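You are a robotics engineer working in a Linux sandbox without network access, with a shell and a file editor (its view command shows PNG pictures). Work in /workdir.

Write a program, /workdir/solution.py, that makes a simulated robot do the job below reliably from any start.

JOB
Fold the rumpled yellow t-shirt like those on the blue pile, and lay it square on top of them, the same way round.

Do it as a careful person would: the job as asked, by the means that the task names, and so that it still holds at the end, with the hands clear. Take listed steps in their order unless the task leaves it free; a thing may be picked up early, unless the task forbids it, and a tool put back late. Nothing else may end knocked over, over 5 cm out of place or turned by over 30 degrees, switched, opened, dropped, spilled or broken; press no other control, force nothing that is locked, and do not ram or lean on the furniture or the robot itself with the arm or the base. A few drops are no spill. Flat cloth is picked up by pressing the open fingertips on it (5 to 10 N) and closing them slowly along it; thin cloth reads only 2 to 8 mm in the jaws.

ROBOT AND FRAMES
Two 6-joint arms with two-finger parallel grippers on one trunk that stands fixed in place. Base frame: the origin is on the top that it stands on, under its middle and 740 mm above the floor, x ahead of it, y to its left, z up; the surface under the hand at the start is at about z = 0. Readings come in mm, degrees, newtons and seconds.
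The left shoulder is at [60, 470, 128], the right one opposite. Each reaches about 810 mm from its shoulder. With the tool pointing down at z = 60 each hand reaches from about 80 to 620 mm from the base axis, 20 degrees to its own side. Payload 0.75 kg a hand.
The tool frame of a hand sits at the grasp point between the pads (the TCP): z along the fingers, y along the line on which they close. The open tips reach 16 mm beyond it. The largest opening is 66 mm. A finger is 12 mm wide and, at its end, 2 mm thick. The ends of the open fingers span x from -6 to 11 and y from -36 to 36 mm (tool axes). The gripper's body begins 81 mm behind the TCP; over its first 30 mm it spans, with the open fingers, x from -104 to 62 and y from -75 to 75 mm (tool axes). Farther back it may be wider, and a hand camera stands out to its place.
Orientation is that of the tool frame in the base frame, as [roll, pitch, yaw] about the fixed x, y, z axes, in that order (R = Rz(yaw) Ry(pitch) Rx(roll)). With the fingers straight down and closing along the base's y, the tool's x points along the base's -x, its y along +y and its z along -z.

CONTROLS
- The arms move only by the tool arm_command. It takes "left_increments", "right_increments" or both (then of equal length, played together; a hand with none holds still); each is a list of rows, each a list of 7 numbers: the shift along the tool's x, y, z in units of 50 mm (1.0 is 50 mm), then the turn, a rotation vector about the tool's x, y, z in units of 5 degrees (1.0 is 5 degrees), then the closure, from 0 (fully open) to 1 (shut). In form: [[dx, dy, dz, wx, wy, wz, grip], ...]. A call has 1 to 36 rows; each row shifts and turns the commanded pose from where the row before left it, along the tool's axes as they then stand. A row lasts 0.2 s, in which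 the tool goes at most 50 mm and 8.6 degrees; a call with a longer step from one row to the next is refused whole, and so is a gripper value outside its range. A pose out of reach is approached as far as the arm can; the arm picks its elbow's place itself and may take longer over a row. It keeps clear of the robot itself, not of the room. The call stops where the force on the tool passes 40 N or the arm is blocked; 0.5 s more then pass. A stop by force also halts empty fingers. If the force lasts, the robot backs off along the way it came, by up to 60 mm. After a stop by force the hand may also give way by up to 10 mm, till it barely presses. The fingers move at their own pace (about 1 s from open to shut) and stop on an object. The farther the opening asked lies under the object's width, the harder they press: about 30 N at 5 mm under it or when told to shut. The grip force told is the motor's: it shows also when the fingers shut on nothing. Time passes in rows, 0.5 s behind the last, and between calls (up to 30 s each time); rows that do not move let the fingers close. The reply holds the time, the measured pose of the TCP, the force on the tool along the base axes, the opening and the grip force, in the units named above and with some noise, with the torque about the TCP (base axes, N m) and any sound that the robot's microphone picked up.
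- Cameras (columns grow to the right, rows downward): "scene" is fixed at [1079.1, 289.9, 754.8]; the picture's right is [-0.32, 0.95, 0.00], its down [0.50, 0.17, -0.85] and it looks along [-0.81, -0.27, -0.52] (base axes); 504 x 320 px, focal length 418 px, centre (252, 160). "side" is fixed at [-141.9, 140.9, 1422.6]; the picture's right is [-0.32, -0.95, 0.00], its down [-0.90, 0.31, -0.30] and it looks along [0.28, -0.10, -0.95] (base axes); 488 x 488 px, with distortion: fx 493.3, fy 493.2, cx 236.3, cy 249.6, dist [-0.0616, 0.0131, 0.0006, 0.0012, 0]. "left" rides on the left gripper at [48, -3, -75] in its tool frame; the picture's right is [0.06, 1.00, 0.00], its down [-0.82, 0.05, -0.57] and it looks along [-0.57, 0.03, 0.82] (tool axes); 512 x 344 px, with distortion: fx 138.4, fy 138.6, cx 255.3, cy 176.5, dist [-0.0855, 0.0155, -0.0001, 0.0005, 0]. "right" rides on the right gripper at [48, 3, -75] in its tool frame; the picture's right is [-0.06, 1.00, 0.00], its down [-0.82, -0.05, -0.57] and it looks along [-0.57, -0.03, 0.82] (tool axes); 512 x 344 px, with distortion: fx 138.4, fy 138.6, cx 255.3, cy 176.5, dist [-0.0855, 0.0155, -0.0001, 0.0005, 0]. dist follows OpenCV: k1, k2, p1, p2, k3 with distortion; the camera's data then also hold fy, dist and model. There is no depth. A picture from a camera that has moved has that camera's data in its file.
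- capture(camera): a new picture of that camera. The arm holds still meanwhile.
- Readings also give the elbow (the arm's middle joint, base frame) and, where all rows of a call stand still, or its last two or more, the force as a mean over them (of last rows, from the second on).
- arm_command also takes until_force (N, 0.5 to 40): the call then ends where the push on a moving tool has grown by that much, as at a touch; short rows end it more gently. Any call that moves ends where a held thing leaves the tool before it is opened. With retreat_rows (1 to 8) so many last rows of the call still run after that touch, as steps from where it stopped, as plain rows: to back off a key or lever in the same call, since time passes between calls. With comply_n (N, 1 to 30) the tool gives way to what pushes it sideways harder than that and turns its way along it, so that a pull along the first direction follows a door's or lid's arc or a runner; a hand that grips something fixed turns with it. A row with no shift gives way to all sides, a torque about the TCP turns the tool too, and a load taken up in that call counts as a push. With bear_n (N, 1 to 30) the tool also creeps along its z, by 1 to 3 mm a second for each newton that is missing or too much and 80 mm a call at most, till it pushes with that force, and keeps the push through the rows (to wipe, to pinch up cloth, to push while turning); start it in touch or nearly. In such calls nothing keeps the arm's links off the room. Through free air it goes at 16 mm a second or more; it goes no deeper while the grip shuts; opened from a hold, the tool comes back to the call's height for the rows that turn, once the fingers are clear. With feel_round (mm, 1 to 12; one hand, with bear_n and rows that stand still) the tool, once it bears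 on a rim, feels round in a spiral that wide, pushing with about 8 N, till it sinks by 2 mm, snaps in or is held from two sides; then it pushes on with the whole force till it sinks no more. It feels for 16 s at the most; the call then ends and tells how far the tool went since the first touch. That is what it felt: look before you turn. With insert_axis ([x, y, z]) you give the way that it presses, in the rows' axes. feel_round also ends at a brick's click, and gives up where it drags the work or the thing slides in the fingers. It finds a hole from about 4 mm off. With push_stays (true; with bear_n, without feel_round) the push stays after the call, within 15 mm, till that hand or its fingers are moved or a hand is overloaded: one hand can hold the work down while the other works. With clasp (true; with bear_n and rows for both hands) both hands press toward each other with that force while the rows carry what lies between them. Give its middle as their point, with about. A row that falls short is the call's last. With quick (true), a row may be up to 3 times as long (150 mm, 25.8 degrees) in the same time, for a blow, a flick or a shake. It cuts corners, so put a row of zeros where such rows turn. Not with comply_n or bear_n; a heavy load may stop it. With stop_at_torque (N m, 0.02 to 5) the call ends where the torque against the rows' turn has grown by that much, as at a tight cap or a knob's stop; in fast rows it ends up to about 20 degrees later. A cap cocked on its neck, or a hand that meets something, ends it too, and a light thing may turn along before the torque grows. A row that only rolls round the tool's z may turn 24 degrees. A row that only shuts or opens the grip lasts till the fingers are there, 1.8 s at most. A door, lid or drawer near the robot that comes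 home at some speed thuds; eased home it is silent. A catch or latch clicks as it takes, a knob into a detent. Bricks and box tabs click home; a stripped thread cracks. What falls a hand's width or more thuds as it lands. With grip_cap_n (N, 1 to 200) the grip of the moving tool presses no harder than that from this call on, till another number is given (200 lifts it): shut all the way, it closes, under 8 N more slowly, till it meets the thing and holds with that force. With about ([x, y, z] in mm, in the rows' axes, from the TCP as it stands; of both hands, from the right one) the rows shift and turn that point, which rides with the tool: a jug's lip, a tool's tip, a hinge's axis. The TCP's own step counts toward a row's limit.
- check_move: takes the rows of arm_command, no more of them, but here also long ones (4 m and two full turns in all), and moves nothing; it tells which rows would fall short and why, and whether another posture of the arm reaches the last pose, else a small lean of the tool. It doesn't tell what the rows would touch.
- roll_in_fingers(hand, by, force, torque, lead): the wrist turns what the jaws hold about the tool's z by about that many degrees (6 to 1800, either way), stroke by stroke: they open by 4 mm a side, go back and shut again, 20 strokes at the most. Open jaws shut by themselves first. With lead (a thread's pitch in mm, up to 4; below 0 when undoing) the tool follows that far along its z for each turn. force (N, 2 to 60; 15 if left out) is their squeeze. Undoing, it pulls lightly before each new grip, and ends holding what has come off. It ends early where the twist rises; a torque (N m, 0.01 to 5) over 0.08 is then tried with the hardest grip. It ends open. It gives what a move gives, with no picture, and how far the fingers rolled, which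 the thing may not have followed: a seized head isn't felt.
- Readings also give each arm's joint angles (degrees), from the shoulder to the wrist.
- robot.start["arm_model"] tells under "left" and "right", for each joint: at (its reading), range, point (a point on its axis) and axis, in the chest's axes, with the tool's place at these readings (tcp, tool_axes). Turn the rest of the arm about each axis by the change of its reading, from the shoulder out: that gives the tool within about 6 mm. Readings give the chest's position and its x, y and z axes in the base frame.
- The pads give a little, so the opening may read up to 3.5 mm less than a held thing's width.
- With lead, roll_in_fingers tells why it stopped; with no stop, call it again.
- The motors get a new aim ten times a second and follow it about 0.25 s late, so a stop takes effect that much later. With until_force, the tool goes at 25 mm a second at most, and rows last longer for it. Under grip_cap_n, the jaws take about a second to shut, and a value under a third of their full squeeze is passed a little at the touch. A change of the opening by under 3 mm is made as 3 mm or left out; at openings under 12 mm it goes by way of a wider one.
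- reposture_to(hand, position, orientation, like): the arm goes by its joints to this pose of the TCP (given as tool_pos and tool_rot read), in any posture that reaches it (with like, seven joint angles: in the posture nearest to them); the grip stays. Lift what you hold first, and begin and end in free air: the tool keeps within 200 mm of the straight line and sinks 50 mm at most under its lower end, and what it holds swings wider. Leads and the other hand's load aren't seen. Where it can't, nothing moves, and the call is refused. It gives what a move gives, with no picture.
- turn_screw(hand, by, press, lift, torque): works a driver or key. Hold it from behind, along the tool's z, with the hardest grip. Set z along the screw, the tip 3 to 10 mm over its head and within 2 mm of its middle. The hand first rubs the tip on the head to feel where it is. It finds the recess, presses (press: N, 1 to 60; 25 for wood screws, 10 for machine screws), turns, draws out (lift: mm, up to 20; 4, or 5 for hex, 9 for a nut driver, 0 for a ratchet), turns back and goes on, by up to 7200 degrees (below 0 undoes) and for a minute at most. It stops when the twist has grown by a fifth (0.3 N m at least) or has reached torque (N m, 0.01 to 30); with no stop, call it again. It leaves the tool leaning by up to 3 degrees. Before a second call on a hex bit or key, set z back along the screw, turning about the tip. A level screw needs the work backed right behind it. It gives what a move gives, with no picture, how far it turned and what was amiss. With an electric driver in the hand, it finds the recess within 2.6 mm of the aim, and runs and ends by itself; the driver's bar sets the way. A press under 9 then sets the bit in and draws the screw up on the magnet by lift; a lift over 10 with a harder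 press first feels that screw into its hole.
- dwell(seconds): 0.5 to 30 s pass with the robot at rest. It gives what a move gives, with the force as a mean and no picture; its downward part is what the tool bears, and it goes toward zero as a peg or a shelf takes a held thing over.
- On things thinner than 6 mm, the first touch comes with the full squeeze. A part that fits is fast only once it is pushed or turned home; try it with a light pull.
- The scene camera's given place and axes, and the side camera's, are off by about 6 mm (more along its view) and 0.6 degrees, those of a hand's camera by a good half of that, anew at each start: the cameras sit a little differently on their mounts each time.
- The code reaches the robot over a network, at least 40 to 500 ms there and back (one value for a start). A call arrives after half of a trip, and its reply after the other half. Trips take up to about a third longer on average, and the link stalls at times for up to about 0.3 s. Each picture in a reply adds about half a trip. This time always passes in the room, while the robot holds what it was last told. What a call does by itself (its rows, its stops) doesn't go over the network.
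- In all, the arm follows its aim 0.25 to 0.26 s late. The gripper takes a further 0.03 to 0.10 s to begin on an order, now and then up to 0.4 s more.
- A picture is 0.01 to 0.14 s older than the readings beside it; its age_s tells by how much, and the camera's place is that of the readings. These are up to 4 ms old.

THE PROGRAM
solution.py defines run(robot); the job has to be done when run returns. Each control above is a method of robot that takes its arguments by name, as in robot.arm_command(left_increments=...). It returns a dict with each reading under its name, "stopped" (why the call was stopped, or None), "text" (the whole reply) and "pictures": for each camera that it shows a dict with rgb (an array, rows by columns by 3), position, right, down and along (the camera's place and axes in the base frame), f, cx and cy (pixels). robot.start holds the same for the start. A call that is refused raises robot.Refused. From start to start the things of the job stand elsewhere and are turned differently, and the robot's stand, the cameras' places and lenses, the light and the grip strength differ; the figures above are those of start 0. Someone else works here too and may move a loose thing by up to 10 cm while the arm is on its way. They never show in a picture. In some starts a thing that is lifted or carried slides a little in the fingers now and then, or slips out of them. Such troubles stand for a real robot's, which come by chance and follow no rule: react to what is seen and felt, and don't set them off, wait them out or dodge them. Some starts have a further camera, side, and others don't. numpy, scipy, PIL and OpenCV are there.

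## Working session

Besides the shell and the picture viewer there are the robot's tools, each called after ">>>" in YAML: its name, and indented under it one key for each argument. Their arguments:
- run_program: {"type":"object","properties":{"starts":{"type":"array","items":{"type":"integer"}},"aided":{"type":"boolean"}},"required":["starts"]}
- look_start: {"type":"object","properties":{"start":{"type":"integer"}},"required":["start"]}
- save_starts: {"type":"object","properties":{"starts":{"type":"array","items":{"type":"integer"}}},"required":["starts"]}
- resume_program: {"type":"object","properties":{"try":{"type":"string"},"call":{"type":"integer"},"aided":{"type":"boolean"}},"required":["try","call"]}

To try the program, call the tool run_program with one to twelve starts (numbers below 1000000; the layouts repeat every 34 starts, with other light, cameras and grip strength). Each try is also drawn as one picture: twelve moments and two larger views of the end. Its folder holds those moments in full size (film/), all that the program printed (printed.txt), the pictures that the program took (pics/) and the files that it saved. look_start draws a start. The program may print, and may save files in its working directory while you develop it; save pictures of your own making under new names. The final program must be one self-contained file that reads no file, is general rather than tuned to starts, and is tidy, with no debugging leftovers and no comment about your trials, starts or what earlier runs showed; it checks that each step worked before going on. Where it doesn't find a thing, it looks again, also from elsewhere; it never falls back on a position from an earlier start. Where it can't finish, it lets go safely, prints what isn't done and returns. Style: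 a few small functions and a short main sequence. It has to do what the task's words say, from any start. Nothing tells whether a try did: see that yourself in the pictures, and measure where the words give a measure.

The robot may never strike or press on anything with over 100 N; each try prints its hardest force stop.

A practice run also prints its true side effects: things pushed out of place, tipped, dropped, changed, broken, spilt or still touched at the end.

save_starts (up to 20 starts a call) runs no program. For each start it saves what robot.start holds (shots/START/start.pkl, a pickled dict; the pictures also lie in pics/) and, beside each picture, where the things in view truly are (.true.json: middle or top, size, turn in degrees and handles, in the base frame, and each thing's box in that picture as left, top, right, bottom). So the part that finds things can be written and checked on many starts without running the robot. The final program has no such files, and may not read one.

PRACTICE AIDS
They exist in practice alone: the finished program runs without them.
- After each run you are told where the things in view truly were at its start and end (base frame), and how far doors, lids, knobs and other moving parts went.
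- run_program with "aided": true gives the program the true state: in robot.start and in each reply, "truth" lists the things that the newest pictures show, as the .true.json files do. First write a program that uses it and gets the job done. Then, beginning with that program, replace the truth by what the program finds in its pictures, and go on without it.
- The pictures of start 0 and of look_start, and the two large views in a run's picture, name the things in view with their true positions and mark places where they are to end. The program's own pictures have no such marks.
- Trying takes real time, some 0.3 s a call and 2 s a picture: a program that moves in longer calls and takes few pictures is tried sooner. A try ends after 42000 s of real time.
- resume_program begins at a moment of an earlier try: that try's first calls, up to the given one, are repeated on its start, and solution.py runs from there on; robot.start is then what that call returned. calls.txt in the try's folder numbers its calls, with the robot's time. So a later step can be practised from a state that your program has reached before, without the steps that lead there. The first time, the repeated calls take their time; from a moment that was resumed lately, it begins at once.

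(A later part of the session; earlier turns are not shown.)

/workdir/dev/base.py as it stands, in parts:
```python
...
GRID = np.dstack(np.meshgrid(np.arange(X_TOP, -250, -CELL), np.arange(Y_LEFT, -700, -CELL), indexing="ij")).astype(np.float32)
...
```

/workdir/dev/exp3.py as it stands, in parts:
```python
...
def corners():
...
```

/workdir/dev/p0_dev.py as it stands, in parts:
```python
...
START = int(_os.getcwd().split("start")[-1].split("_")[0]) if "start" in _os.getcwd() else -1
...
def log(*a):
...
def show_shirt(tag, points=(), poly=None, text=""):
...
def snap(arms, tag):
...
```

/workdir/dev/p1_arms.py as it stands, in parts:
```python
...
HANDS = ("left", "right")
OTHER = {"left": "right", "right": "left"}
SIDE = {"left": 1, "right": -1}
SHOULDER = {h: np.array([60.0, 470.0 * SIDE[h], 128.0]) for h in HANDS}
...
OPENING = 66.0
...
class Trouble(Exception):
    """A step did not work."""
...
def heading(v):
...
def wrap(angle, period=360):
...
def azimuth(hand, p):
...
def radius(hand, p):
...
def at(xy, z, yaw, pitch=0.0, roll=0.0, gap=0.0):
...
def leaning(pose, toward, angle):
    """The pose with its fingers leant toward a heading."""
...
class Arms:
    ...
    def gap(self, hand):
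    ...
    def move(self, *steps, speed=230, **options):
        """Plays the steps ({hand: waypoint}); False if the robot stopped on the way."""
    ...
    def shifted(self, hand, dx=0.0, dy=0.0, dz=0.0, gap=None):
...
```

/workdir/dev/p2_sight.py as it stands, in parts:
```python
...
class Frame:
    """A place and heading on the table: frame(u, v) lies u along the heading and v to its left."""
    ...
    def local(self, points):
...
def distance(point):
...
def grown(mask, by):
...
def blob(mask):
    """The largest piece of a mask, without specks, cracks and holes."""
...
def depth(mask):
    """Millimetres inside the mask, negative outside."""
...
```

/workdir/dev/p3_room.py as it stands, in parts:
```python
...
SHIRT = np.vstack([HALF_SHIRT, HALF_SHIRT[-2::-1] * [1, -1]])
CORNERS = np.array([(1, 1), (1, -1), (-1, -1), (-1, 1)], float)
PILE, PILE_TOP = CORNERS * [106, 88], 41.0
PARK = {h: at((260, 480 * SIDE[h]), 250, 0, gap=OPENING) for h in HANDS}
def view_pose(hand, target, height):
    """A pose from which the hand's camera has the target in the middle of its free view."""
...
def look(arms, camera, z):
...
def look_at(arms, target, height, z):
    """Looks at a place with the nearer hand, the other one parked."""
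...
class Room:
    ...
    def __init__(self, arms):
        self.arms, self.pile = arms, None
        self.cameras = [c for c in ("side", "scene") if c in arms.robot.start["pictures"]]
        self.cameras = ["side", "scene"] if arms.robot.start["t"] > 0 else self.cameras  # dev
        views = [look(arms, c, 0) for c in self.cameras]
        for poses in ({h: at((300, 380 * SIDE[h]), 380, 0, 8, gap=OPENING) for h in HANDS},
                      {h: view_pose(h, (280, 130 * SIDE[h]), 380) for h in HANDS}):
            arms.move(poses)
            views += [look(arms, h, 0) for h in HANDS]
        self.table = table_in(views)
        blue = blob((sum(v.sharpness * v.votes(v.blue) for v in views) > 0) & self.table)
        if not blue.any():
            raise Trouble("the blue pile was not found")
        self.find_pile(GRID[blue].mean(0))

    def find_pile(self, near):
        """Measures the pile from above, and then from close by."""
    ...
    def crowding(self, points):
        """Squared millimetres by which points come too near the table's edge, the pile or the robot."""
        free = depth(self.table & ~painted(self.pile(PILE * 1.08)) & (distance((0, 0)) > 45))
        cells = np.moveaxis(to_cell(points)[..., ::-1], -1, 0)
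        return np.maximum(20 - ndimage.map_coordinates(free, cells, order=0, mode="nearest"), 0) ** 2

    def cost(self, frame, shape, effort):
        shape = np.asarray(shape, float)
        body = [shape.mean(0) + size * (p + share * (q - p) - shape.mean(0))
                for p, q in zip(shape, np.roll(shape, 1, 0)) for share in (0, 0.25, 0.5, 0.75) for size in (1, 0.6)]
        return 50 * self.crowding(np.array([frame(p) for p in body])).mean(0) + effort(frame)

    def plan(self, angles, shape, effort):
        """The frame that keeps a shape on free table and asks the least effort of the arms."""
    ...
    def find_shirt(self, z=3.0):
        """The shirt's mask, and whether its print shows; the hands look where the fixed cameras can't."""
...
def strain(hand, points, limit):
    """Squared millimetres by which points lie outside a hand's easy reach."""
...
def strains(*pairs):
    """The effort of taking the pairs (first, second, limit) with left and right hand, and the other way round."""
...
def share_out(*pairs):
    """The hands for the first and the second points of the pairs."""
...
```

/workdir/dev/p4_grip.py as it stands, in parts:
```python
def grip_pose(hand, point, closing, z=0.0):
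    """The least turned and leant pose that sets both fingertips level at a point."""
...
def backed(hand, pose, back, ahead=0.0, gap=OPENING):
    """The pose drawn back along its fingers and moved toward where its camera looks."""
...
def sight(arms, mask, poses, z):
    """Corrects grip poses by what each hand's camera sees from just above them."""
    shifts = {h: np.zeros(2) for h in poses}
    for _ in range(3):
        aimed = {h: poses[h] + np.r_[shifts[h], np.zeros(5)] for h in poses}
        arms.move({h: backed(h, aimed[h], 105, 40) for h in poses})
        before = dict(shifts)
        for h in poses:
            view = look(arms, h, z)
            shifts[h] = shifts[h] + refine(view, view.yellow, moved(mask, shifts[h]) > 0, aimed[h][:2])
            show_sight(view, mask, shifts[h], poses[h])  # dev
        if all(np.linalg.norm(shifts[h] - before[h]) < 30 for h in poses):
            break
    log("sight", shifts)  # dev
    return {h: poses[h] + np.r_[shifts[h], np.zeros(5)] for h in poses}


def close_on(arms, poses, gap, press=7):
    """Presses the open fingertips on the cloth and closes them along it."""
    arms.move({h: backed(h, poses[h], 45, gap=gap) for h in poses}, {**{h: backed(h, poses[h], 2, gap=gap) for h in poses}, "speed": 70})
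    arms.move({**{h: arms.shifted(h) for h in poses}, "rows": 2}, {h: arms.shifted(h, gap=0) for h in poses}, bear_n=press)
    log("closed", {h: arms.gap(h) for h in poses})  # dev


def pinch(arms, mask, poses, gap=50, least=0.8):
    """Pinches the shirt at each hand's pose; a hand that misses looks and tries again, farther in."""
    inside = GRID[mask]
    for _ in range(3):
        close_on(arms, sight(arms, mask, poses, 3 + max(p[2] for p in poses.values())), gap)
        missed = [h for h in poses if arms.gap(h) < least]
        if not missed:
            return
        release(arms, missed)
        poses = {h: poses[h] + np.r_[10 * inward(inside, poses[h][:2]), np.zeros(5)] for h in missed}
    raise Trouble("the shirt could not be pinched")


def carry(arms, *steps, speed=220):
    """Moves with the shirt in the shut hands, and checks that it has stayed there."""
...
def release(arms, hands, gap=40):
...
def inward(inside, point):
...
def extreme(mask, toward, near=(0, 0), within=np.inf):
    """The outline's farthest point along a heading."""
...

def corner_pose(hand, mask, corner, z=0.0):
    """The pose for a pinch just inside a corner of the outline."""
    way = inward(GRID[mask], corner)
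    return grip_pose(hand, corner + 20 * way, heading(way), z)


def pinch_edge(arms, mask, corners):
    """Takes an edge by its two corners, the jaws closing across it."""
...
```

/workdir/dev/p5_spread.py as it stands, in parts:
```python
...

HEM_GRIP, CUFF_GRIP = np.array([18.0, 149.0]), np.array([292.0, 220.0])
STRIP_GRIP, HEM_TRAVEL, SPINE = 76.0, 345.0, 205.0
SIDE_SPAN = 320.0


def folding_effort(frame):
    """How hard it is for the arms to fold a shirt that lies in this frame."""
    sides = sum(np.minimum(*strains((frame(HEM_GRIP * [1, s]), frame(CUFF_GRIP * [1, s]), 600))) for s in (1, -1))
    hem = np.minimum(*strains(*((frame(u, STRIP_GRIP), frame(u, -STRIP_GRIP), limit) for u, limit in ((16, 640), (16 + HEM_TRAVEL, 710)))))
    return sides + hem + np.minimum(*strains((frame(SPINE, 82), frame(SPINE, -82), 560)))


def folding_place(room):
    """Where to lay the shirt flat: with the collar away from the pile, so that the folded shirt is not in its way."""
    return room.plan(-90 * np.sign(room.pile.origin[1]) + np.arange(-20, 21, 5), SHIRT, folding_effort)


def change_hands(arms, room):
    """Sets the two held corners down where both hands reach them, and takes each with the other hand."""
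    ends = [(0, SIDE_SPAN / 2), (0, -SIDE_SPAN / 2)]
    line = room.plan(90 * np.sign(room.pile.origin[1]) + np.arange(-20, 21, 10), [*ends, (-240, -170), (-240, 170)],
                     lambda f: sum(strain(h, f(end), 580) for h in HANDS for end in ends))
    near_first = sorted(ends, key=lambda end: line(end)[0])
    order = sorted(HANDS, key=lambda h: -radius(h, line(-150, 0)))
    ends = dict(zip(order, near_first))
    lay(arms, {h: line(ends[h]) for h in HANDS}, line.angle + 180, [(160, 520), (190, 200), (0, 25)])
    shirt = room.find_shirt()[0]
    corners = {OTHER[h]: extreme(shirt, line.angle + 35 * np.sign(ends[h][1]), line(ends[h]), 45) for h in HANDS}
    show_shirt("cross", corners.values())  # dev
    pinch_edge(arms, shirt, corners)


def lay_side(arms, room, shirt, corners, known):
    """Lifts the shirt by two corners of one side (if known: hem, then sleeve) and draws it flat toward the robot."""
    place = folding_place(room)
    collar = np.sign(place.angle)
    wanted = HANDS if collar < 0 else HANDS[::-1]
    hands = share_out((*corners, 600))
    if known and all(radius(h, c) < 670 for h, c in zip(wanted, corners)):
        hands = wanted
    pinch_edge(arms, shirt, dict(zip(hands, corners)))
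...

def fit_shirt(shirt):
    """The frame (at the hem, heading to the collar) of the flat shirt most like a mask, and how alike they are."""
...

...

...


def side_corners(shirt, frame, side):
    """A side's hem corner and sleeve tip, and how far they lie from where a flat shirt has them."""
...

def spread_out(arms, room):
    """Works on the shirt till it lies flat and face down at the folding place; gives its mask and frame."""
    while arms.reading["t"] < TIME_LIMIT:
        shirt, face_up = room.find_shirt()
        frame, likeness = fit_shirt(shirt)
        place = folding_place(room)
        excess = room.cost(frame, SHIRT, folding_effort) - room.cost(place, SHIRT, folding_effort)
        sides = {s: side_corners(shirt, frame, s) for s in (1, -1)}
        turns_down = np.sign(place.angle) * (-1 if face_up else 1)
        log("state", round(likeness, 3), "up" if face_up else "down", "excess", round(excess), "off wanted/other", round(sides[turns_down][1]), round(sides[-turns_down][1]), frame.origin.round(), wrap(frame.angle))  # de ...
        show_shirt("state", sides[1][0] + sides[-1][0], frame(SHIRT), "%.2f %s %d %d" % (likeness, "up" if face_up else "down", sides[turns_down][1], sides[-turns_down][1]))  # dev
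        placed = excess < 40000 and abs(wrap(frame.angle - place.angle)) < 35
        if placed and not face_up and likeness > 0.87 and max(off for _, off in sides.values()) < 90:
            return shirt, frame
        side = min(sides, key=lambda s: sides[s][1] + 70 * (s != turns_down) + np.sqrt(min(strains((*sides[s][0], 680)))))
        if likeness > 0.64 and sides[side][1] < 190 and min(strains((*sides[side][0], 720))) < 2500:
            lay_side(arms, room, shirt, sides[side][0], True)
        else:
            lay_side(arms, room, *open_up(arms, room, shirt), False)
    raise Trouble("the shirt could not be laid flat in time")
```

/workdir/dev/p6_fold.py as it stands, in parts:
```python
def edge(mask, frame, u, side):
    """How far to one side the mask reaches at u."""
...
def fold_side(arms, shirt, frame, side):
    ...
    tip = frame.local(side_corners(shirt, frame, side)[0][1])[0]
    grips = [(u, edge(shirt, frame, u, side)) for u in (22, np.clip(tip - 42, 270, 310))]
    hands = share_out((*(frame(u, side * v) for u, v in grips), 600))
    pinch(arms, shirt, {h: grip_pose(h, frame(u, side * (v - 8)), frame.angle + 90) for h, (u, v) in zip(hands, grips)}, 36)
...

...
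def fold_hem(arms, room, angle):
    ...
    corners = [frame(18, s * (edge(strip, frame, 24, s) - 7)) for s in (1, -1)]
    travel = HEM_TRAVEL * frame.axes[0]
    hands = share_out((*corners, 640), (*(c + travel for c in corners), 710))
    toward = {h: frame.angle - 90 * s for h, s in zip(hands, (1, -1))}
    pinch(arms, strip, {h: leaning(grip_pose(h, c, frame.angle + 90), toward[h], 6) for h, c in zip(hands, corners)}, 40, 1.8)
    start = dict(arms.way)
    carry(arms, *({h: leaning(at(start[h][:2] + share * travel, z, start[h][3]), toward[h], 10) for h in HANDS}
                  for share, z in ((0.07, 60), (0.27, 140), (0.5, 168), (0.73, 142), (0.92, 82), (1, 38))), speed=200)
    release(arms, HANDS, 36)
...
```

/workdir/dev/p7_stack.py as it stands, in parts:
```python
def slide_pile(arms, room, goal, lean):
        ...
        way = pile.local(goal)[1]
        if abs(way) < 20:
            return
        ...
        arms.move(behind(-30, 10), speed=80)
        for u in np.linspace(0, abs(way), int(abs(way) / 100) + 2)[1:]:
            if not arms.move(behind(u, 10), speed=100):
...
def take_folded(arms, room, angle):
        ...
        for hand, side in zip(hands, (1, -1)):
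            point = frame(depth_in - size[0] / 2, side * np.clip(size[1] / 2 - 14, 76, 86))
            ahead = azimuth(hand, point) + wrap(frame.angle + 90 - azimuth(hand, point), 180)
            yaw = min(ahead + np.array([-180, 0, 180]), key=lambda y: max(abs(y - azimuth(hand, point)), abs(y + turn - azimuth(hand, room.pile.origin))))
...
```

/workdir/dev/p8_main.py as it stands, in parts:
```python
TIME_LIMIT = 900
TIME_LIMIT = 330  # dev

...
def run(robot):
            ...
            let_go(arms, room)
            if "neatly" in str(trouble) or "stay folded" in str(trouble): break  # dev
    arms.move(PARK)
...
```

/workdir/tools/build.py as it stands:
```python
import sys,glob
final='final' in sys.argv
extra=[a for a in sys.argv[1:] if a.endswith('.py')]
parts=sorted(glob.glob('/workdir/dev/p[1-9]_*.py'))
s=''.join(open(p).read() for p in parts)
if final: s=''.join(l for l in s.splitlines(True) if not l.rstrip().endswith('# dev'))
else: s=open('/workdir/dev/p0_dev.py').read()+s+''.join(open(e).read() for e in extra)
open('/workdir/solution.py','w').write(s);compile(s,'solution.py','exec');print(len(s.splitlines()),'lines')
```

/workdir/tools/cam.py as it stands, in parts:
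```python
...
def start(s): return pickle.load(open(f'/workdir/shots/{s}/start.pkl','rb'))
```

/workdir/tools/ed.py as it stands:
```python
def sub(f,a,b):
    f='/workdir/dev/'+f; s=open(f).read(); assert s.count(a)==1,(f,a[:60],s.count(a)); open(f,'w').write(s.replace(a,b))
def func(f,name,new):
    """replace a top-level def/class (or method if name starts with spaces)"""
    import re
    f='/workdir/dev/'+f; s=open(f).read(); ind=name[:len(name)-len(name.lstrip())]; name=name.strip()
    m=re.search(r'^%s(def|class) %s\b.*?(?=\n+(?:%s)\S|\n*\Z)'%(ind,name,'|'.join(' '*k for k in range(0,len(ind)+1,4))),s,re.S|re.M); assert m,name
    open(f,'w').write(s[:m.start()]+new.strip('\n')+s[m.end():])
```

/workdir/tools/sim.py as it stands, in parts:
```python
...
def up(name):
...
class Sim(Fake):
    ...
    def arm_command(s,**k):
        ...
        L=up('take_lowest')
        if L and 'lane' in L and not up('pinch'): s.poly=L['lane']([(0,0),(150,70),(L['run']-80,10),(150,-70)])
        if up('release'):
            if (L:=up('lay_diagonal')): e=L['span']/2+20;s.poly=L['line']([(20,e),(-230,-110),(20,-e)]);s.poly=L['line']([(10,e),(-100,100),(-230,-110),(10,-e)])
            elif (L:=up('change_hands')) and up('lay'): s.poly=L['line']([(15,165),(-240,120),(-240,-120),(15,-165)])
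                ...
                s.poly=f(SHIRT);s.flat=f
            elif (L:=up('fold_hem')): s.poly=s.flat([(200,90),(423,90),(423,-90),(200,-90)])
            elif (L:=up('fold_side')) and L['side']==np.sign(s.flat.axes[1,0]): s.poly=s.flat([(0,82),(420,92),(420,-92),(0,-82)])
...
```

```bash
cd /workdir; for d in shots/*; do [ -f $d/pics/000_side.png ] || echo -n "noside:$d "; done; echo
python - <<'E'
import sys; sys.path.insert(0,'tools')
from ed import *
sub('p3_room.py','''        self.cameras = ["side", "scene"] if arms.robot.start["t"] > 0 else self.cameras  # dev
''','''        self.cameras = ["side", "scene"] if arms.robot.start["t"] > 0 else self.cameras  # dev
        self.cameras = self.cameras[-1:] if START % 2 == 0 else self.cameras  # dev
''')
sub('p3_room.py','''        self.find_pile(GRID[blue].mean(0))
''','''        self.find_pile(GRID[blue].mean(0))
        self.hem_hand, self.sleeve_hand = HANDS if self.pile.origin[1] > 0 else HANDS[::-1]
''')
sub('p4_grip.py','backed(h, aimed[h], 105, 40)','backed(h, aimed[h], 105, 18)')
func('p4_grip.py','close_on','''
def close_on(arms, poses, gap, **press):
    """Sets the open fingertips on the cloth and closes them along it."""
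    arms.move({h: backed(h, poses[h], 45, gap=gap) for h in poses}, {**{h: backed(h, poses[h], 2, gap=gap) for h in poses}, "speed": 70})
    arms.move({**{h: arms.shifted(h) for h in poses}, "rows": 2}, {h: arms.shifted(h, gap=0) for h in poses}, **press)
    log("closed", {h: arms.gap(h) for h in poses})  # dev
''')
sub('p4_grip.py','''poses.values())), gap)
        missed = [h for h in poses if arms.gap(h) < least]''','''poses.values())), gap, bear_n=7)
        missed = [h for h in poses if not least < arms.gap(h) < 25]''')
sub('p4_grip.py','''        poses = {h: poses[h] + np.r_[10 * inward''','''        poses = {h: poses[h] + np.r_[7 * inward''')
func('p4_grip.py','corner_pose','@@'); sub('p4_grip.py','@@\n\n\n','')
s=open('dev/p5_spread.py').read()
tail=s[s.index('def fit_shirt'):s.index('def spread_out')]
open('dev/p5_spread.py','w').write('''

HEM_GRIP, CUFF_GRIP = np.array([18.0, 149.0]), np.array([292.0, 220.0])
STRIP_GRIP, HEM_GOAL, SPINE = 66.0, 330.0, 205.0


def pick_up(arms, room, shirt, aside):
    """Takes a fold of the shirt near its middle, first without pressing it flat; gives the hand that has it."""
    for z, press in ((29, {}), (4, {"bear_n": 7}), (4, {"bear_n": 9})):
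        view = look_at(arms, GRID[shirt].mean(0), 300, 20)
        if aside is None:
            shirt = blob(view.yellow & (view.sharpness > 0) & grown(shirt, 130))
        if not (shirt & view.yellow).any():
            raise Trouble("the shirt is no longer where it was seen")
        inside = GRID[depth(shirt) > min(40, depth(shirt).max() - 3)]
        point = inside[np.linalg.norm(inside - GRID[shirt].mean(0) - (0 if aside is None else aside), axis=1).argmin()]
        hand = room.hem_hand if radius(room.hem_hand, point) < 620 else room.sleeve_hand
        z += PILE_TOP * (np.abs(room.pile.local(point)) < PILE[0] + 30).all()
        pose = grip_pose(hand, point, azimuth(hand, point) + 90, z)
        arms.move({**PARK, hand: backed(hand, pose, 110)})
        close_on(arms, {hand: pose}, OPENING, **press)
        if arms.gap(hand) > 1.5:
            return hand
        release(arms, [hand], OPENING)
    raise Trouble("the shirt could not be picked up")


def take_lowest(arms, room, holder, taker, top, run, low):
    """Hangs the shirt from one hand, trails it on the table and pinches its end."""
    lane = room.plan(90 * SIDE[holder] + np.arange(-45, 46, 15), CORNERS * [170, 80] + [150, 0],
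                     lambda f: strain(holder, f(0, 0), 560) + strain(holder, f(run, 0), 540) + strain(taker, f(40, 0), 500) + strain(taker, f(160, 0), 600))
    yaw = azimuth(holder, lane.origin)
    carry(arms, {holder: arms.shifted(holder, dz=150)}, {holder: at(lane.origin, top + 90, yaw), OTHER[holder]: PARK[OTHER[holder]]})
    carry(arms, {holder: at(lane(20, 0), top, yaw)}, {holder: at(lane(run, 0), low, (yaw + azimuth(holder, lane(run, 0))) / 2)})
    if taker == holder:
        set_down(arms, holder)
    end = lane(80, 0)
    for height in (300, 170):
        arms.move({taker: view_pose(taker, end, height)})
        view = look(arms, taker, 3)
        tail = blob(view.yellow & (view.sharpness > 0) & grown(room.table, 50))
        if not tail.any():
            raise Trouble("the shirt's end was not seen")
        end = extreme(tail, lane.angle + 180)
    way = inward(GRID[tail], end)
    pinch(arms, tail, {taker: grip_pose(taker, end + 18 * way, heading(way))}, 46)


def set_down(arms, hand):
    arms.move({hand: arms.shifted(hand, dz=min(0, 90 - arms.way[hand][2]))})
    release(arms, [hand], OPENING)


def span(arms):
    return np.linalg.norm(arms.way["left"][:3] - arms.way["right"][:3])


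def lay(arms, line, width, path, lower=None):
    """Hangs the shirt from both hands, draws it back to a line along a path of (distance, height) and lets go."""
    turn = wrap(line.angle + 90 - heading(arms.way["left"] - arms.way["right"]))
    facing = {h: line.angle - 90 * SIDE[h] for h in HANDS}
    yaws = {h: facing[h] + np.clip(wrap(arms.way[h][3] + turn - facing[h]), -20, 20) for h in HANDS}

    def poses(out, z):
        while True:
            step = {h: at(line(out, SIDE[h] * width / 2), z - 30 * (h == lower and z > 100), yaws[h]) for h in HANDS}
            if out <= 0 or all(np.linalg.norm(step[h][:3] - SHOULDER[h]) < 745 for h in HANDS):
                return step
            out -= 10

    carry(arms, {h: arms.shifted(h, dz=max(0, 110 - arms.way[h][2])) for h in HANDS}, poses(path[0][0] / 2, path[0][1]))
    carry(arms, poses(*path[0]), {"rows": 2})
    snap(arms, "hang")  # dev
    carry(arms, *(poses(*p) for p in path[1:]), speed=240)
    release(arms, HANDS)


def open_up(arms, room, shirt, aside):
    """Finds a sleeve and the hem corner opposite, and lays the shirt out from them; gives where their line lies."""
    hem, sleeve = room.hem_hand, room.sleeve_hand
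    take_lowest(arms, room, pick_up(arms, room, shirt, aside), sleeve, 400, 430, 130)
    for holder in (sleeve, hem, sleeve):
        if arms.way[OTHER[holder]][6] == 0:
            set_down(arms, OTHER[holder])
        take_lowest(arms, room, holder, OTHER[holder], 485, 490, 190)
        log("span", span(arms))  # dev
        if span(arms) > 425:
            break
    width = min(span(arms), 470)
    corner, free = (0, SIDE[hem] * width / 2), (320, SIDE[hem] * (width / 2 - 110))
    line = room.plan(np.arange(-35, 36, 5), [corner, free, (200, -SIDE[hem] * 90), (0, -corner[1])],
                     lambda f: strain(hem, f(corner), 560) + strain(sleeve, f(free), 590) + strain(sleeve, f(0, -corner[1]), 560))
    lay(arms, line, width, [(380, 400), (400, 310), (130, 130), (0, 25)])
    return Frame(line(corner), line.angle)


def folding_effort(frame):
    """How hard it is for the arms to fold a shirt that lies in this frame."""
    sides = sum(np.minimum(*strains((frame(HEM_GRIP * [1, s]), frame(CUFF_GRIP * [1, s]), 600))) for s in (1, -1))
    hem = np.minimum(*strains(*((frame(u, STRIP_GRIP), frame(u, -STRIP_GRIP), limit) for u, limit in ((18, 630), (HEM_GOAL, 700)))))
    return sides + hem + np.minimum(*strains((frame(SPINE, STRIP_GRIP), frame(SPINE, -STRIP_GRIP), 570)))


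def folding_place(room):
    """Where to lay the shirt flat: with the collar away from the pile, so that the folded shirt is not in its way."""
    return room.plan(90 * SIDE[room.sleeve_hand] + np.arange(-20, 21, 5), SHIRT, folding_effort)


def lay_side(arms, room, place, shirt, hem, sleeve):
    """Lifts the shirt by the hem corner and sleeve tip of one side and draws it flat toward the robot."""
    pinch_edge(arms, shirt, {room.hem_hand: hem, room.sleeve_hand: sleeve})
    collar = SIDE[room.sleeve_hand]
    line = Frame(place(162, 178 * collar), place.angle - 74 * collar)
    lay(arms, line, min(span(arms) + 45, 320), [(450, 530), (470, 450), (350, 300), (150, 170), (10, 25)], room.hem_hand)


'''+tail+'''def spread_out(arms, room):
    """Works on the shirt till it lies flat and face down at the folding place; gives its mask and frame."""
    place, far, corner = folding_place(room), SIDE[room.hem_hand], None
    while arms.reading["t"] < TIME_LIMIT:
        shirt, face_up = room.find_shirt()
        frame, likeness = fit_shirt(shirt)
        (hem, sleeve), off = side_corners(shirt, frame, far)
        near_off = side_corners(shirt, frame, -far)[1]
        usable = likeness > 0.64 and off < 150 and abs(wrap(frame.angle - place.angle)) < 40
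        aside = -90 * frame.axes[0] if likeness > 0.64 else None
        if corner:
            hem, sleeve = extreme(shirt, corner.angle + 110 * far, corner.origin, 50), extreme(shirt, corner.angle)
            usable = 270 < np.linalg.norm(hem - sleeve) < 390 and abs(corner.local(sleeve)[1]) < 210
            aside = -90 * far * corner.axes[1]
        elif usable and not face_up and likeness > 0.87 and off < 60 and near_off < 90:
            if room.cost(frame, SHIRT, folding_effort) < room.cost(place, SHIRT, folding_effort) + 40000:
                show_shirt("state", [hem, sleeve], frame(SHIRT), "FLAT %.2f %d %d" % (likeness, off, near_off))  # dev
                return shirt, frame
        log("state", round(likeness, 3), "up" if face_up else "down", round(off), round(near_off), frame.origin.round(), wrap(frame.angle), usable)  # dev
        show_shirt("state", [hem, sleeve], None if corner else frame(SHIRT), "%s %.2f %s %d %d" % (usable, likeness, "up" if face_up else "down", off, near_off))  # dev
        if usable and strain(room.hem_hand, hem, 700) + strain(room.sleeve_hand, sleeve, 700) < 2500:
            corner = lay_side(arms, room, place, shirt, hem, sleeve)
        else:
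            corner = open_up(arms, room, shirt, aside)
    raise Trouble("the shirt could not be laid flat in time")
''')
sub('p6_fold.py','''    grips = [(u, edge(shirt, frame, u, side)) for u in (22, np.clip(tip - 42, 270, 310))]
''','''    cuff = [(u, edge(shirt, frame, u, side)) for u in np.clip(tip, 310, 350) - np.arange(42, 5, -4)]
    clear = (grip for grip in cuff if np.linalg.norm(frame(grip[0], side * grip[1])) > 108)
    grips = [(22, edge(shirt, frame, 22, side)), next(clear, cuff[-1])]
''')
sub('p6_fold.py','''    travel = HEM_TRAVEL * frame.axes[0]
    hands = share_out((*corners, 640), (*(c + travel for c in corners), 710))
''','''    centre = (edge(strip, frame, HEM_GOAL, 1) - edge(strip, frame, HEM_GOAL, -1)) / 2
    goals = [frame(HEM_GOAL, centre + s * np.linalg.norm(corners[0] - corners[1]) / 2) for s in (1, -1)]
    hands = share_out((*corners, 640), (*goals, 710))
''')
sub('p6_fold.py','''{h: leaning(at(start[h][:2] + share * travel, z, start[h][3]), toward[h], 10) for h in HANDS}
                  for share, z in ((0.07, 60), (0.27, 140), (0.5, 168), (0.73, 142), (0.92, 82), (1, 38))), speed=200)''','''{h: leaning(at((1 - share) * start[h][:2] + share * goal, z, start[h][3]), toward[h], 10) for h, goal in zip(hands, goals)}
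                  for share, z in ((0.07, 55), (0.27, 126), (0.5, 150), (0.73, 128), (0.92, 76), (1, 36))), speed=200)''')
sub('p7_stack.py','''            point = frame(depth_in - size[0] / 2, side * np.clip(size[1] / 2 - 14, 76, 86))
''','''            across = side * (edge(packet, frame, 28 - size[0] / 2, side) - 20)
            spine = edge(packet, Frame(frame.origin, frame.angle + 90), across, 1)
            point = frame(depth_in - spine, across)
''')
sub('p7_stack.py','if abs(way) < 20:','if abs(way) < 16:')
sub('p7_stack.py','np.linspace(0, abs(way), int','np.linspace(0, abs(way) + lean / 3, int')
sub('p8_main.py','TIME_LIMIT = 330','TIME_LIMIT = 290')
sub('p8_main.py','''if "neatly" in str(trouble) or "stay folded" in str(trouble): break''','''if "neatly" in str(trouble) or "folded" in str(trouble): break''')
s=open('tools/sim.py').read()
a=s.index("            if (L:=up('lay_diagonal'))"); b=s.index("            elif (L:=up('fold_hem'))")
s=s[:a]+'''            if (L:=up('open_up')) and up('lay'): s.poly=L['line']([L['corner'],L['free'],(200,-L['corner'][1]/3),(0,-L['corner'][1])]);s.lays=0
            elif (L:=up('lay_side')) and up('lay'):
                f=L['place'];s.lays+=1;s.red=f(220,0) if s.lays==1 else None
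                s.poly=f(SHIRT);s.flat=f
'''+s[b:]
s=s.replace("s.poly=L['lane']([(0,0),(150,70),(L['run']-80,10),(150,-70)])","s.poly=L['lane']([(60,0),(200,70),(L['run']-80,10),(200,-70)])").replace("closed\\|plan","closed")
open('tools/sim.py','w').write(s)
E
python tools/build.py; for n in 0 3 12 17; do python tools/sim.py $n 2>&1 | tail -22; done
```

```text
1006 lines
/workdir/tools/sim.py:55: SyntaxWarning: invalid escape sequence '\|'
  os.system("grep -v ' t=\|saved\|sight\|closed' log.txt | cut -c8-150 | head -40")
 pile [ 414. -370.] [ 414. -370.] 46 None None
 plan [ 225. -175.] 85 254
 state 0.203 down 420 411 [-232. -154.] 0.0 False
 plan [237.5  62.5] -90 96
 plan [262.5 -62.5] 90 199
 span 450.63146838707263
 plan [50. 50.] 5 284
 state 0.573 down 143 186 [ -17. -144.] 45.0 True
 state 0.986 up 6 11 [ 224. -177.] 85.0 True
 strip [420. 182.] [246.  35.] 85.10090637207031
 pile [ 414. -370.] [ 414. -370.] 46 None None
 pile [ 256. -212.] [ 256. -212.] 46 None None
 packet [224. 182.] [264. 137.] 84.68545532226562
 straddled {'left': 7.0, 'right': 7.0}
 laid [ 2. -1.] [209. 185.] 0 {}
 pile [ 426. -373.] [ 431. -371.] 46 None None
The shirt is folded and lies on the pile.
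0 t=236
/workdir/tools/sim.py:55: SyntaxWarning: invalid escape sequence '\|'
  os.system("grep -v ' t=\|saved\|sight\|closed' log.txt | cut -c8-150 | head -40")
 pile [118. 204.] [118. 204.] -179 None None
 plan [237.5 100. ] -90 836
 state 0.187 down 358 359 [205.  12.] -109.0 False
 plan [ 400. -150.] -90 14
 plan [262.5  62.5] -90 199
 span 448.36064746133667
 plan [ 200. -300.] 15 534
 state 0.569 down 140 176 [  80. -136.] -27.0 True
 state 0.995 up 5 5 [237. 101.] -90.0 True
 strip [422. 183.] [ 238. -110.] 270.0
 pile [118. 204.] [118. 204.] -179 None None
 packet [225. 183.] [ 235. -209.] 270.0
 straddled {'left': 7.0, 'right': 7.0}
 laid [-1. -0.] [223. 185.] 0 {}
The shirt is folded and lies on the pile.
3 t=203
/workdir/tools/sim.py:55: SyntaxWarning: invalid escape sequence '\|'
  os.system("grep -v ' t=\|saved\|sight\|closed' log.txt | cut -c8-150 | head -40")
 pile [218. 204.] [218. 204.] -179 None None
 plan [275.  112.5] -85 1811
 merged 1 [0. 0.]
 state 0.187 down 357 371 [  37. -316.] 36.0 False
 plan [ 475. -250.] -90 2
 plan [262.5  62.5] -90 224
 span 448.36064746133667
 plan [ 237.5 -287.5] 5 141
 merged 1 [0. 0.]
 state 0.566 down 145 188 [ 136. -108.] -35.0 True
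 merged 1 [0. 0.]
 state 0.993 up 5 7 [274. 113.] -85.0 True
 merged 1 [0. 0.]
 strip [421. 182.] [291. -98.] 275.19442892074585
 pile [218. 204.] [218. 204.] -179 None None
 packet [225. 181.] [ 296. -201.] 274.76364183425903
 straddled {'left': 7.0, 'right': 7.0}
 laid [-0.  0.] [223. 185.] 0 {}
The shirt is folded and lies on the pile.
12 t=209
/workdir/tools/sim.py:55: SyntaxWarning: invalid escape sequence '\|'
  os.system("grep -v ' t=\|saved\|sight\|closed' log.txt | cut -c8-150 | head -40")
 pile [440. 344.] [440. 344.] 136 None None
 plan [200. 175.] -80 348
 state 0.188 down 366 375 [ 305. -129.] 120.0 False
 plan [237.5 -62.5] 90 96
 plan [262.5  62.5] -90 199
 span 448.36064746133667
 plan [ 50. -50.] -5 232
 state 0.565 down 149 171 [  1. 149.] -48.0 True
 state 0.994 up 10 6 [201. 176.] -80.0 True
 strip [423. 182.] [235. -32.] 280.30484676361084
 pile [440. 344.] [440. 344.] 136 None None
 pile [296. 187.] [296. 187.] 136 None None
 packet [227. 183.] [ 251. -132.] 280.30484676361084
 straddled {'left': 7.0, 'right': 7.0}
 laid [-2. -0.] [207. 185.] 0 {}
 pile [452. 347.] [457. 345.] 136 None None
The shirt is folded and lies on the pile.
17 t=232
```

```bash
cd /workdir; python - <<'E'
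import sys; sys.path.insert(0,'tools')
from ed import *
sub('p3_room.py','for share in (0, 0.25, 0.5, 0.75) for size in (1, 0.6)]','for share in np.arange(0, 1, 45 / np.linalg.norm(q - p)) for size in (1, 0.7)]')
sub('p3_room.py','return 50 * self.crowding(np.array([frame(p) for p in body])).mean(0) + effort(frame)','return self.crowding(np.array([frame(p) for p in body])).sum(0) + effort(frame)')
sub('p3_room.py','(distance((0, 0)) > 45)','(distance((0, 0)) > 55)')
E
sed -i 's/os.system("grep -v/os.system(r"grep -v/' tools/sim.py; python tools/build.py; for n in 0 3 12 17 4 15; do python tools/sim.py $n 2>&1 | grep "plan\|done\|folded" | tr '\n' ';'; echo; done
```

```text
1006 lines
 plan [ 225. -175.] 85 323; plan [237.5  62.5] -90 96; plan [262.5 -62.5] 90 199; plan [75. 50.] 10 313;The shirt is folded and lies on the pile.;
 plan [237.5 100. ] -90 1309; plan [ 387.5 -137.5] -90 19; plan [262.5  62.5] -90 199; plan [ 200. -300.] 15 534;The shirt is folded and lies on the pile.;
 plan [312.5 100. ] -90 3118; plan [ 475. -250.] -90 2; plan [262.5  62.5] -90 215; plan [ 237.5 -287.5] 5 141;The shirt is folded and lies on the pile.;
 plan [200.  187.5] -80 360; plan [237.5 -62.5] 90 96; plan [262.5  62.5] -90 199; plan [ 75. -50.] -10 306;The shirt is folded and lies on the pile.;
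 plan [200.  187.5] -80 360; plan [237.5 -62.5] 90 96; plan [262.5  62.5] -90 199; plan [ 75. -50.] -10 306;The shirt is folded and lies on the pile.;
 plan [ 225. -175.] 85 323; plan [237.5  62.5] -90 96; plan [262.5 -62.5] 90 199; plan [75. 50.] 10 313;The shirt is folded and lies on the pile.;
```

>>> run_program:
  starts: [0,1,13,2,4,8,17,7,3,12,196,55]
  aided: true

```text
start 0: the program ran to its end; ended at 301 s after 159 calls; force stops 0; side effects: none; picture: runs/034_start0/film.png
truly, at the start (base frame, mm): yellow t-shirt middle [85.0, -151.0, 28.0], its own corners (two of the hem, then the upper outer ends) [[40.0, -199.0, 2.0], [131.0, -213.0, 2.0], [169.0, -199.0, 1.0], [-8.0, -152.0, 1.0]], the middle of its top edge [149.0, -72.0, 2.0], 20% lying open; folded blue t-shirt middle [414.0, -370.0, 31.0], turned -44.0 degrees; folded blue t-shirt middle [420.0, -377.0, 10.0], turned -46.0 degrees
truly, at the end (base frame, mm): yellow t-shirt middle [204.0, -31.0, 38.0], its own corners (two of the hem, then the upper outer ends) [[180.0, -10.0, 4.0], [200.0, -106.0, 2.0], [268.0, -109.0, 1.0], [272.0, 6.0, 1.0]], the middle of its top edge [203.0, -12.0, 6.0], 17% lying open; folded blue t-shirt middle [414.0, -370.0, 31.0], turned -44.0 degrees; folded blue t-shirt middle [420.0, -377.0, 10.0], turned -46.0 degrees
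Not done: a part of the shirt lies out of reach.

start 1: the program ran to its end; ended at 294 s after 145 calls; force stops 0; side effects: none; picture: runs/034_start1/film.png
truly, at the start (base frame, mm): yellow t-shirt middle [166.0, -180.0, 28.0], its own corners (two of the hem, then the upper outer ends) [[127.0, -233.0, 2.0], [219.0, -236.0, 2.0], [255.0, -217.0, 1.0], [73.0, -192.0, 1.0]], the middle of its top edge [220.0, -93.0, 2.0], 20% lying open; folded blue t-shirt middle [485.0, -441.0, 31.0], turned -44.0 degrees; folded blue t-shirt middle [491.0, -448.0, 10.0], turned -46.0 degrees
truly, at the end (base frame, mm): yellow t-shirt middle [237.0, 31.0, 7.0], its own corners (two of the hem, then the upper outer ends) [[328.0, -158.0, 2.0], [134.0, -168.0, 11.0], [30.0, 154.0, 16.0], [455.0, 63.0, 5.0]], the middle of its top edge [266.0, 219.0, 2.0], 85% lying open; folded blue t-shirt middle [485.0, -441.0, 31.0], turned -44.0 degrees; folded blue t-shirt middle [491.0, -448.0, 10.0], turned -46.0 degrees
Not done: the shirt could not be laid flat in time.

start 13: the program ran to its end; ended at 314 s after 164 calls; force stops 0; side effects: none; picture: runs/034_start13/film.png
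truly, at the start (base frame, mm): yellow t-shirt middle [167.0, -79.0, 28.0], its own corners (two of the hem, then the upper outer ends) [[109.0, -109.0, 2.0], [190.0, -154.0, 2.0], [230.0, -153.0, 1.0], [79.0, -49.0, 1.0]], the middle of its top edge [254.0, -26.0, 2.0], 20% lying open; folded blue t-shirt middle [415.0, -370.0, 31.0], turned -44.0 degrees; folded blue t-shirt middle [420.0, -377.0, 10.0], turned -46.0 degrees
truly, at the end (base frame, mm): yellow t-shirt middle [185.0, -33.0, 34.0], its own corners (two of the hem, then the upper outer ends) [[150.0, 19.0, 1.0], [209.0, 8.0, 24.0], [153.0, -99.0, 1.0], [230.0, -13.0, 1.0]], the middle of its top edge [209.0, -99.0, 19.0], 17% lying open; folded blue t-shirt middle [415.0, -370.0, 31.0], turned -44.0 degrees; folded blue t-shirt middle [420.0, -377.0, 10.0], turned -46.0 degrees
Not done: a part of the shirt lies out of reach.

start 2: the program ran to its end; ended at 298 s after 132 calls; force stops 0; side effects: none; picture: runs/034_start2/film.png
truly, at the start (base frame, mm): yellow t-shirt middle [143.0, -123.0, 28.0], its own corners (two of the hem, then the upper outer ends) [[81.0, -143.0, 2.0], [153.0, -200.0, 2.0], [194.0, -205.0, 1.0], [60.0, -79.0, 1.0]], the middle of its top edge [237.0, -84.0, 2.0], 20% lying open; folded blue t-shirt middle [485.0, -441.0, 31.0], turned -44.0 degrees; folded blue t-shirt middle [491.0, -448.0, 10.0], turned -46.0 degrees
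truly, at the end (base frame, mm): yellow t-shirt middle [203.0, -40.0, 33.0], its own corners (two of the hem, then the upper outer ends) [[237.0, -30.0, 16.0], [160.0, 6.0, 6.0], [245.0, -52.0, 1.0], [181.0, -103.0, 1.0]], the middle of its top edge [197.0, -71.0, 29.0], 15% lying open; folded blue t-shirt middle [485.0, -441.0, 31.0], turned -44.0 degrees; folded blue t-shirt middle [491.0, -448.0, 10.0], turned -46.0 degrees
Not done: a part of the shirt lies out of reach.

start 4: the program ran to its end; ended at 416 s after 204 calls; force stops 0; side effects: none; picture: runs/034_start4/film.png
truly, at the start (base frame, mm): yellow t-shirt middle [273.0, 103.0, 28.0], its own corners (two of the hem, then the upper outer ends) [[313.0, 51.0, 2.0], [343.0, 137.0, 2.0], [335.0, 178.0, 1.0], [259.0, 11.0, 1.0]], the middle of its top edge [206.0, 180.0, 2.0], 20% lying open; folded blue t-shirt middle [512.0, 414.0, 31.0], turned 46.0 degrees; folded blue t-shirt middle [518.0, 420.0, 10.0], turned 44.0 degrees
truly, at the end (base frame, mm): yellow t-shirt middle [140.0, -99.0, 10.0], its own corners (two of the hem, then the upper outer ends) [[106.0, 148.0, 31.0], [315.0, 9.0, 3.0], [174.0, -282.0, 2.0], [224.0, -103.0, 2.0]], the middle of its top edge [70.0, -286.0, 4.0], 56% lying open; sale sign middle [332.0, 658.0, 71.0], turned 45.0 degrees; folded blue t-shirt middle [512.0, 414.0, 31.0], turned 46.0 degrees; folded blue t-shirt middle [518.0, 420.0, 10.0], turned 44.0 degrees
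Not done: the shirt could not be laid flat in time.

start 8: the program ran to its end; ended at 319 s after 153 calls; force stops 0; side effects: none; picture: runs/034_start8/film.png
truly, at the start (base frame, mm): yellow t-shirt middle [236.0, 33.0, 28.0], its own corners (two of the hem, then the upper outer ends) [[262.0, -27.0, 2.0], [311.0, 50.0, 2.0], [313.0, 91.0, 1.0], [200.0, -53.0, 1.0]], the middle of its top edge [188.0, 123.0, 2.0], 20% lying open; folded blue t-shirt middle [512.0, 414.0, 31.0], turned 46.0 degrees; folded blue t-shirt middle [518.0, 420.0, 10.0], turned 44.0 degrees
truly, at the end (base frame, mm): yellow t-shirt middle [225.0, -23.0, 6.0], its own corners (two of the hem, then the upper outer ends) [[76.0, 172.0, 2.0], [289.0, 180.0, 2.0], [466.0, -46.0, 1.0], [29.0, -160.0, 19.0]], the middle of its top edge [272.0, -204.0, 2.0], 85% lying open; sale sign middle [332.0, 658.0, 71.0], turned 45.0 degrees; folded blue t-shirt middle [512.0, 414.0, 31.0], turned 46.0 degrees; folded blue t-shirt middle [518.0, 420.0, 10.0], turned 44.0 degrees
Not done: the shirt could not be laid flat in time.

start 17: the program ran to its end; ended at 297 s after 136 calls; force stops 0; side effects: none; picture: runs/034_start17/film.png
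truly, at the start (base frame, mm): yellow t-shirt middle [202.0, 60.0, 28.0], its own corners (two of the hem, then the upper outer ends) [[222.0, -2.0, 2.0], [278.0, 71.0, 2.0], [284.0, 111.0, 1.0], [158.0, -23.0, 1.0]], the middle of its top edge [162.0, 154.0, 2.0], 20% lying open; folded blue t-shirt middle [441.0, 344.0, 31.0], turned 46.0 degrees; folded blue t-shirt middle [448.0, 349.0, 10.0], turned 44.0 degrees; sale sign middle [262.0, 587.0, 71.0], turned 45.0 degrees
truly, at the end (base frame, mm): yellow t-shirt middle [212.0, -22.0, 7.0], its own corners (two of the hem, then the upper outer ends) [[89.0, 169.0, 4.0], [318.0, 171.0, 2.0], [431.0, -69.0, 1.0], [60.0, -144.0, 7.0]], the middle of its top edge [232.0, -208.0, 4.0], 82% lying open; sale sign middle [262.0, 587.0, 71.0], turned 45.0 degrees; folded blue t-shirt middle [441.0, 344.0, 31.0], turned 46.0 degrees; folded blue t-shirt middle [448.0, 349.0, 10.0], turned 44.0 degrees
Not done: the shirt could not be laid flat in time.

start 7: the program ran to its end; ended at 302 s after 131 calls; force stops 0; side effects: none; picture: runs/034_start7/film.png
truly, at the start (base frame, mm): yellow t-shirt middle [284.0, 148.0, 28.0], its own corners (two of the hem, then the upper outer ends) [[325.0, 97.0, 2.0], [353.0, 184.0, 2.0], [344.0, 224.0, 1.0], [272.0, 55.0, 1.0]], the middle of its top edge [215.0, 223.0, 2.0], 21% lying open; folded blue t-shirt middle [512.0, 414.0, 31.0], turned 46.0 degrees; folded blue t-shirt middle [518.0, 420.0, 10.0], turned 44.0 degrees; sale sign middle [332.0, 658.0, 71.0], turned 45.0 degrees
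truly, at the end (base frame, mm): yellow t-shirt middle [219.0, -5.0, 6.0], its own corners (two of the hem, then the upper outer ends) [[209.0, 168.0, 2.0], [163.0, 151.0, 24.0], [37.0, -162.0, 23.0], [465.0, -31.0, 1.0]], the middle of its top edge [272.0, -190.0, 2.0], 78% lying open; sale sign middle [332.0, 658.0, 71.0], turned 45.0 degrees; folded blue t-shirt middle [512.0, 414.0, 31.0], turned 46.0 degrees; folded blue t-shirt middle [518.0, 420.0, 10.0], turned 44.0 degrees
Not done: the shirt could not be pinched.

start 3: the program ran to its end; ended at 311 s after 132 calls; force stops 0; side effects: none; picture: runs/034_start3/film.png
truly, at the start (base frame, mm): yellow t-shirt middle [141.0, -199.0, 28.0], its own corners (two of the hem, then the upper outer ends) [[197.0, -234.0, 2.0], [194.0, -142.0, 2.0], [173.0, -107.0, 1.0], [160.0, -290.0, 1.0]], the middle of its top edge [52.0, -151.0, 2.0], 21% lying open; folded blue t-shirt middle [119.0, 205.0, 31.0], turned 91.0 degrees
truly, at the end (base frame, mm): yellow t-shirt middle [364.0, 83.0, 33.0], its own corners (two of the hem, then the upper outer ends) [[412.0, 41.0, 28.0], [405.0, -13.0, 10.0], [352.0, 164.0, 1.0], [353.0, 65.0, 1.0]], the middle of its top edge [408.0, 65.0, 24.0], 16% lying open; folded blue t-shirt middle [94.0, 227.0, 31.0], turned 88.0 degrees; folded blue t-shirt middle [96.0, 238.0, 10.0], turned 85.0 degrees
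Not done: a part of the shirt lies out of reach.

start 12: the program ran to its end; ended at 426 s after 204 calls; force stops 0; side effects: none; picture: runs/034_start12/film.png
truly, at the start (base frame, mm): yellow t-shirt middle [222.0, -189.0, 28.0], its own corners (two of the hem, then the upper outer ends) [[282.0, -216.0, 2.0], [266.0, -126.0, 2.0], [240.0, -94.0, 1.0], [254.0, -277.0, 1.0]], the middle of its top edge [127.0, -155.0, 2.0], 20% lying open; folded blue t-shirt middle [219.0, 205.0, 31.0], turned 91.0 degrees; folded blue t-shirt middle [220.0, 213.0, 10.0], turned 89.0 degrees
truly, at the end (base frame, mm): yellow t-shirt middle [334.0, -272.0, 7.0], its own corners (two of the hem, then the upper outer ends) [[223.0, -40.0, 23.0], [424.0, -218.0, 17.0], [265.0, -507.0, 26.0], [513.0, -149.0, 5.0]], the middle of its top edge [434.0, -399.0, 2.0], 62% lying open; folded blue t-shirt middle [223.0, 221.0, 31.0], turned 85.0 degrees; folded blue t-shirt middle [220.0, 216.0, 10.0], turned 88.0 degrees
Not done: the shirt could not be laid flat in time.

start 196: the program ran to its end; ended at 301 s after 151 calls; force stops 0; side effects: none; picture: runs/034_start196/film.png
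truly, at the start (base frame, mm): yellow t-shirt middle [134.0, -257.0, 28.0], its own corners (two of the hem, then the upper outer ends) [[199.0, -267.0, 2.0], [160.0, -184.0, 2.0], [127.0, -161.0, 1.0], [188.0, -334.0, 1.0]], the middle of its top edge [33.0, -248.0, 2.0], 20% lying open; folded blue t-shirt middle [119.0, 205.0, 31.0], turned 91.0 degrees; folded blue t-shirt middle [120.0, 213.0, 10.0], turned 89.0 degrees
truly, at the end (base frame, mm): yellow t-shirt middle [229.0, -119.0, 9.0], its own corners (two of the hem, then the upper outer ends) [[400.0, -29.0, 4.0], [202.0, 106.0, 20.0], [361.0, -123.0, 12.0], [252.0, -308.0, 9.0]], the middle of its top edge [167.0, -295.0, 2.0], 55% lying open; folded blue t-shirt middle [123.0, 216.0, 31.0], turned 94.0 degrees; folded blue t-shirt middle [120.0, 216.0, 10.0], turned 91.0 degrees
Not done: the shirt could not be laid flat in time.

start 55: the program ran to its end; ended at 311 s after 136 calls; force stops 0; side effects: none; picture: runs/034_start55/film.png
truly, at the start (base frame, mm): yellow t-shirt middle [157.0, -238.0, 28.0], its own corners (two of the hem, then the upper outer ends) [[222.0, -250.0, 2.0], [185.0, -166.0, 2.0], [152.0, -142.0, 1.0], [209.0, -316.0, 1.0]], the middle of its top edge [56.0, -228.0, 2.0], 20% lying open; folded blue t-shirt middle [119.0, 205.0, 31.0], turned 91.0 degrees; folded blue t-shirt middle [120.0, 213.0, 10.0], turned 89.0 degrees
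truly, at the end (base frame, mm): yellow t-shirt middle [214.0, -93.0, 6.0], its own corners (two of the hem, then the upper outer ends) [[117.0, 94.0, 23.0], [358.0, 114.0, 13.0], [437.0, -209.0, 13.0], [24.0, -125.0, 19.0]], the middle of its top edge [219.0, -249.0, 17.0], 82% lying open; folded blue t-shirt middle [119.0, 205.0, 31.0], turned 91.0 degrees; folded blue t-shirt middle [120.0, 213.0, 10.0], turned 89.0 degrees
Not done: the shirt could not be laid flat in time.
```

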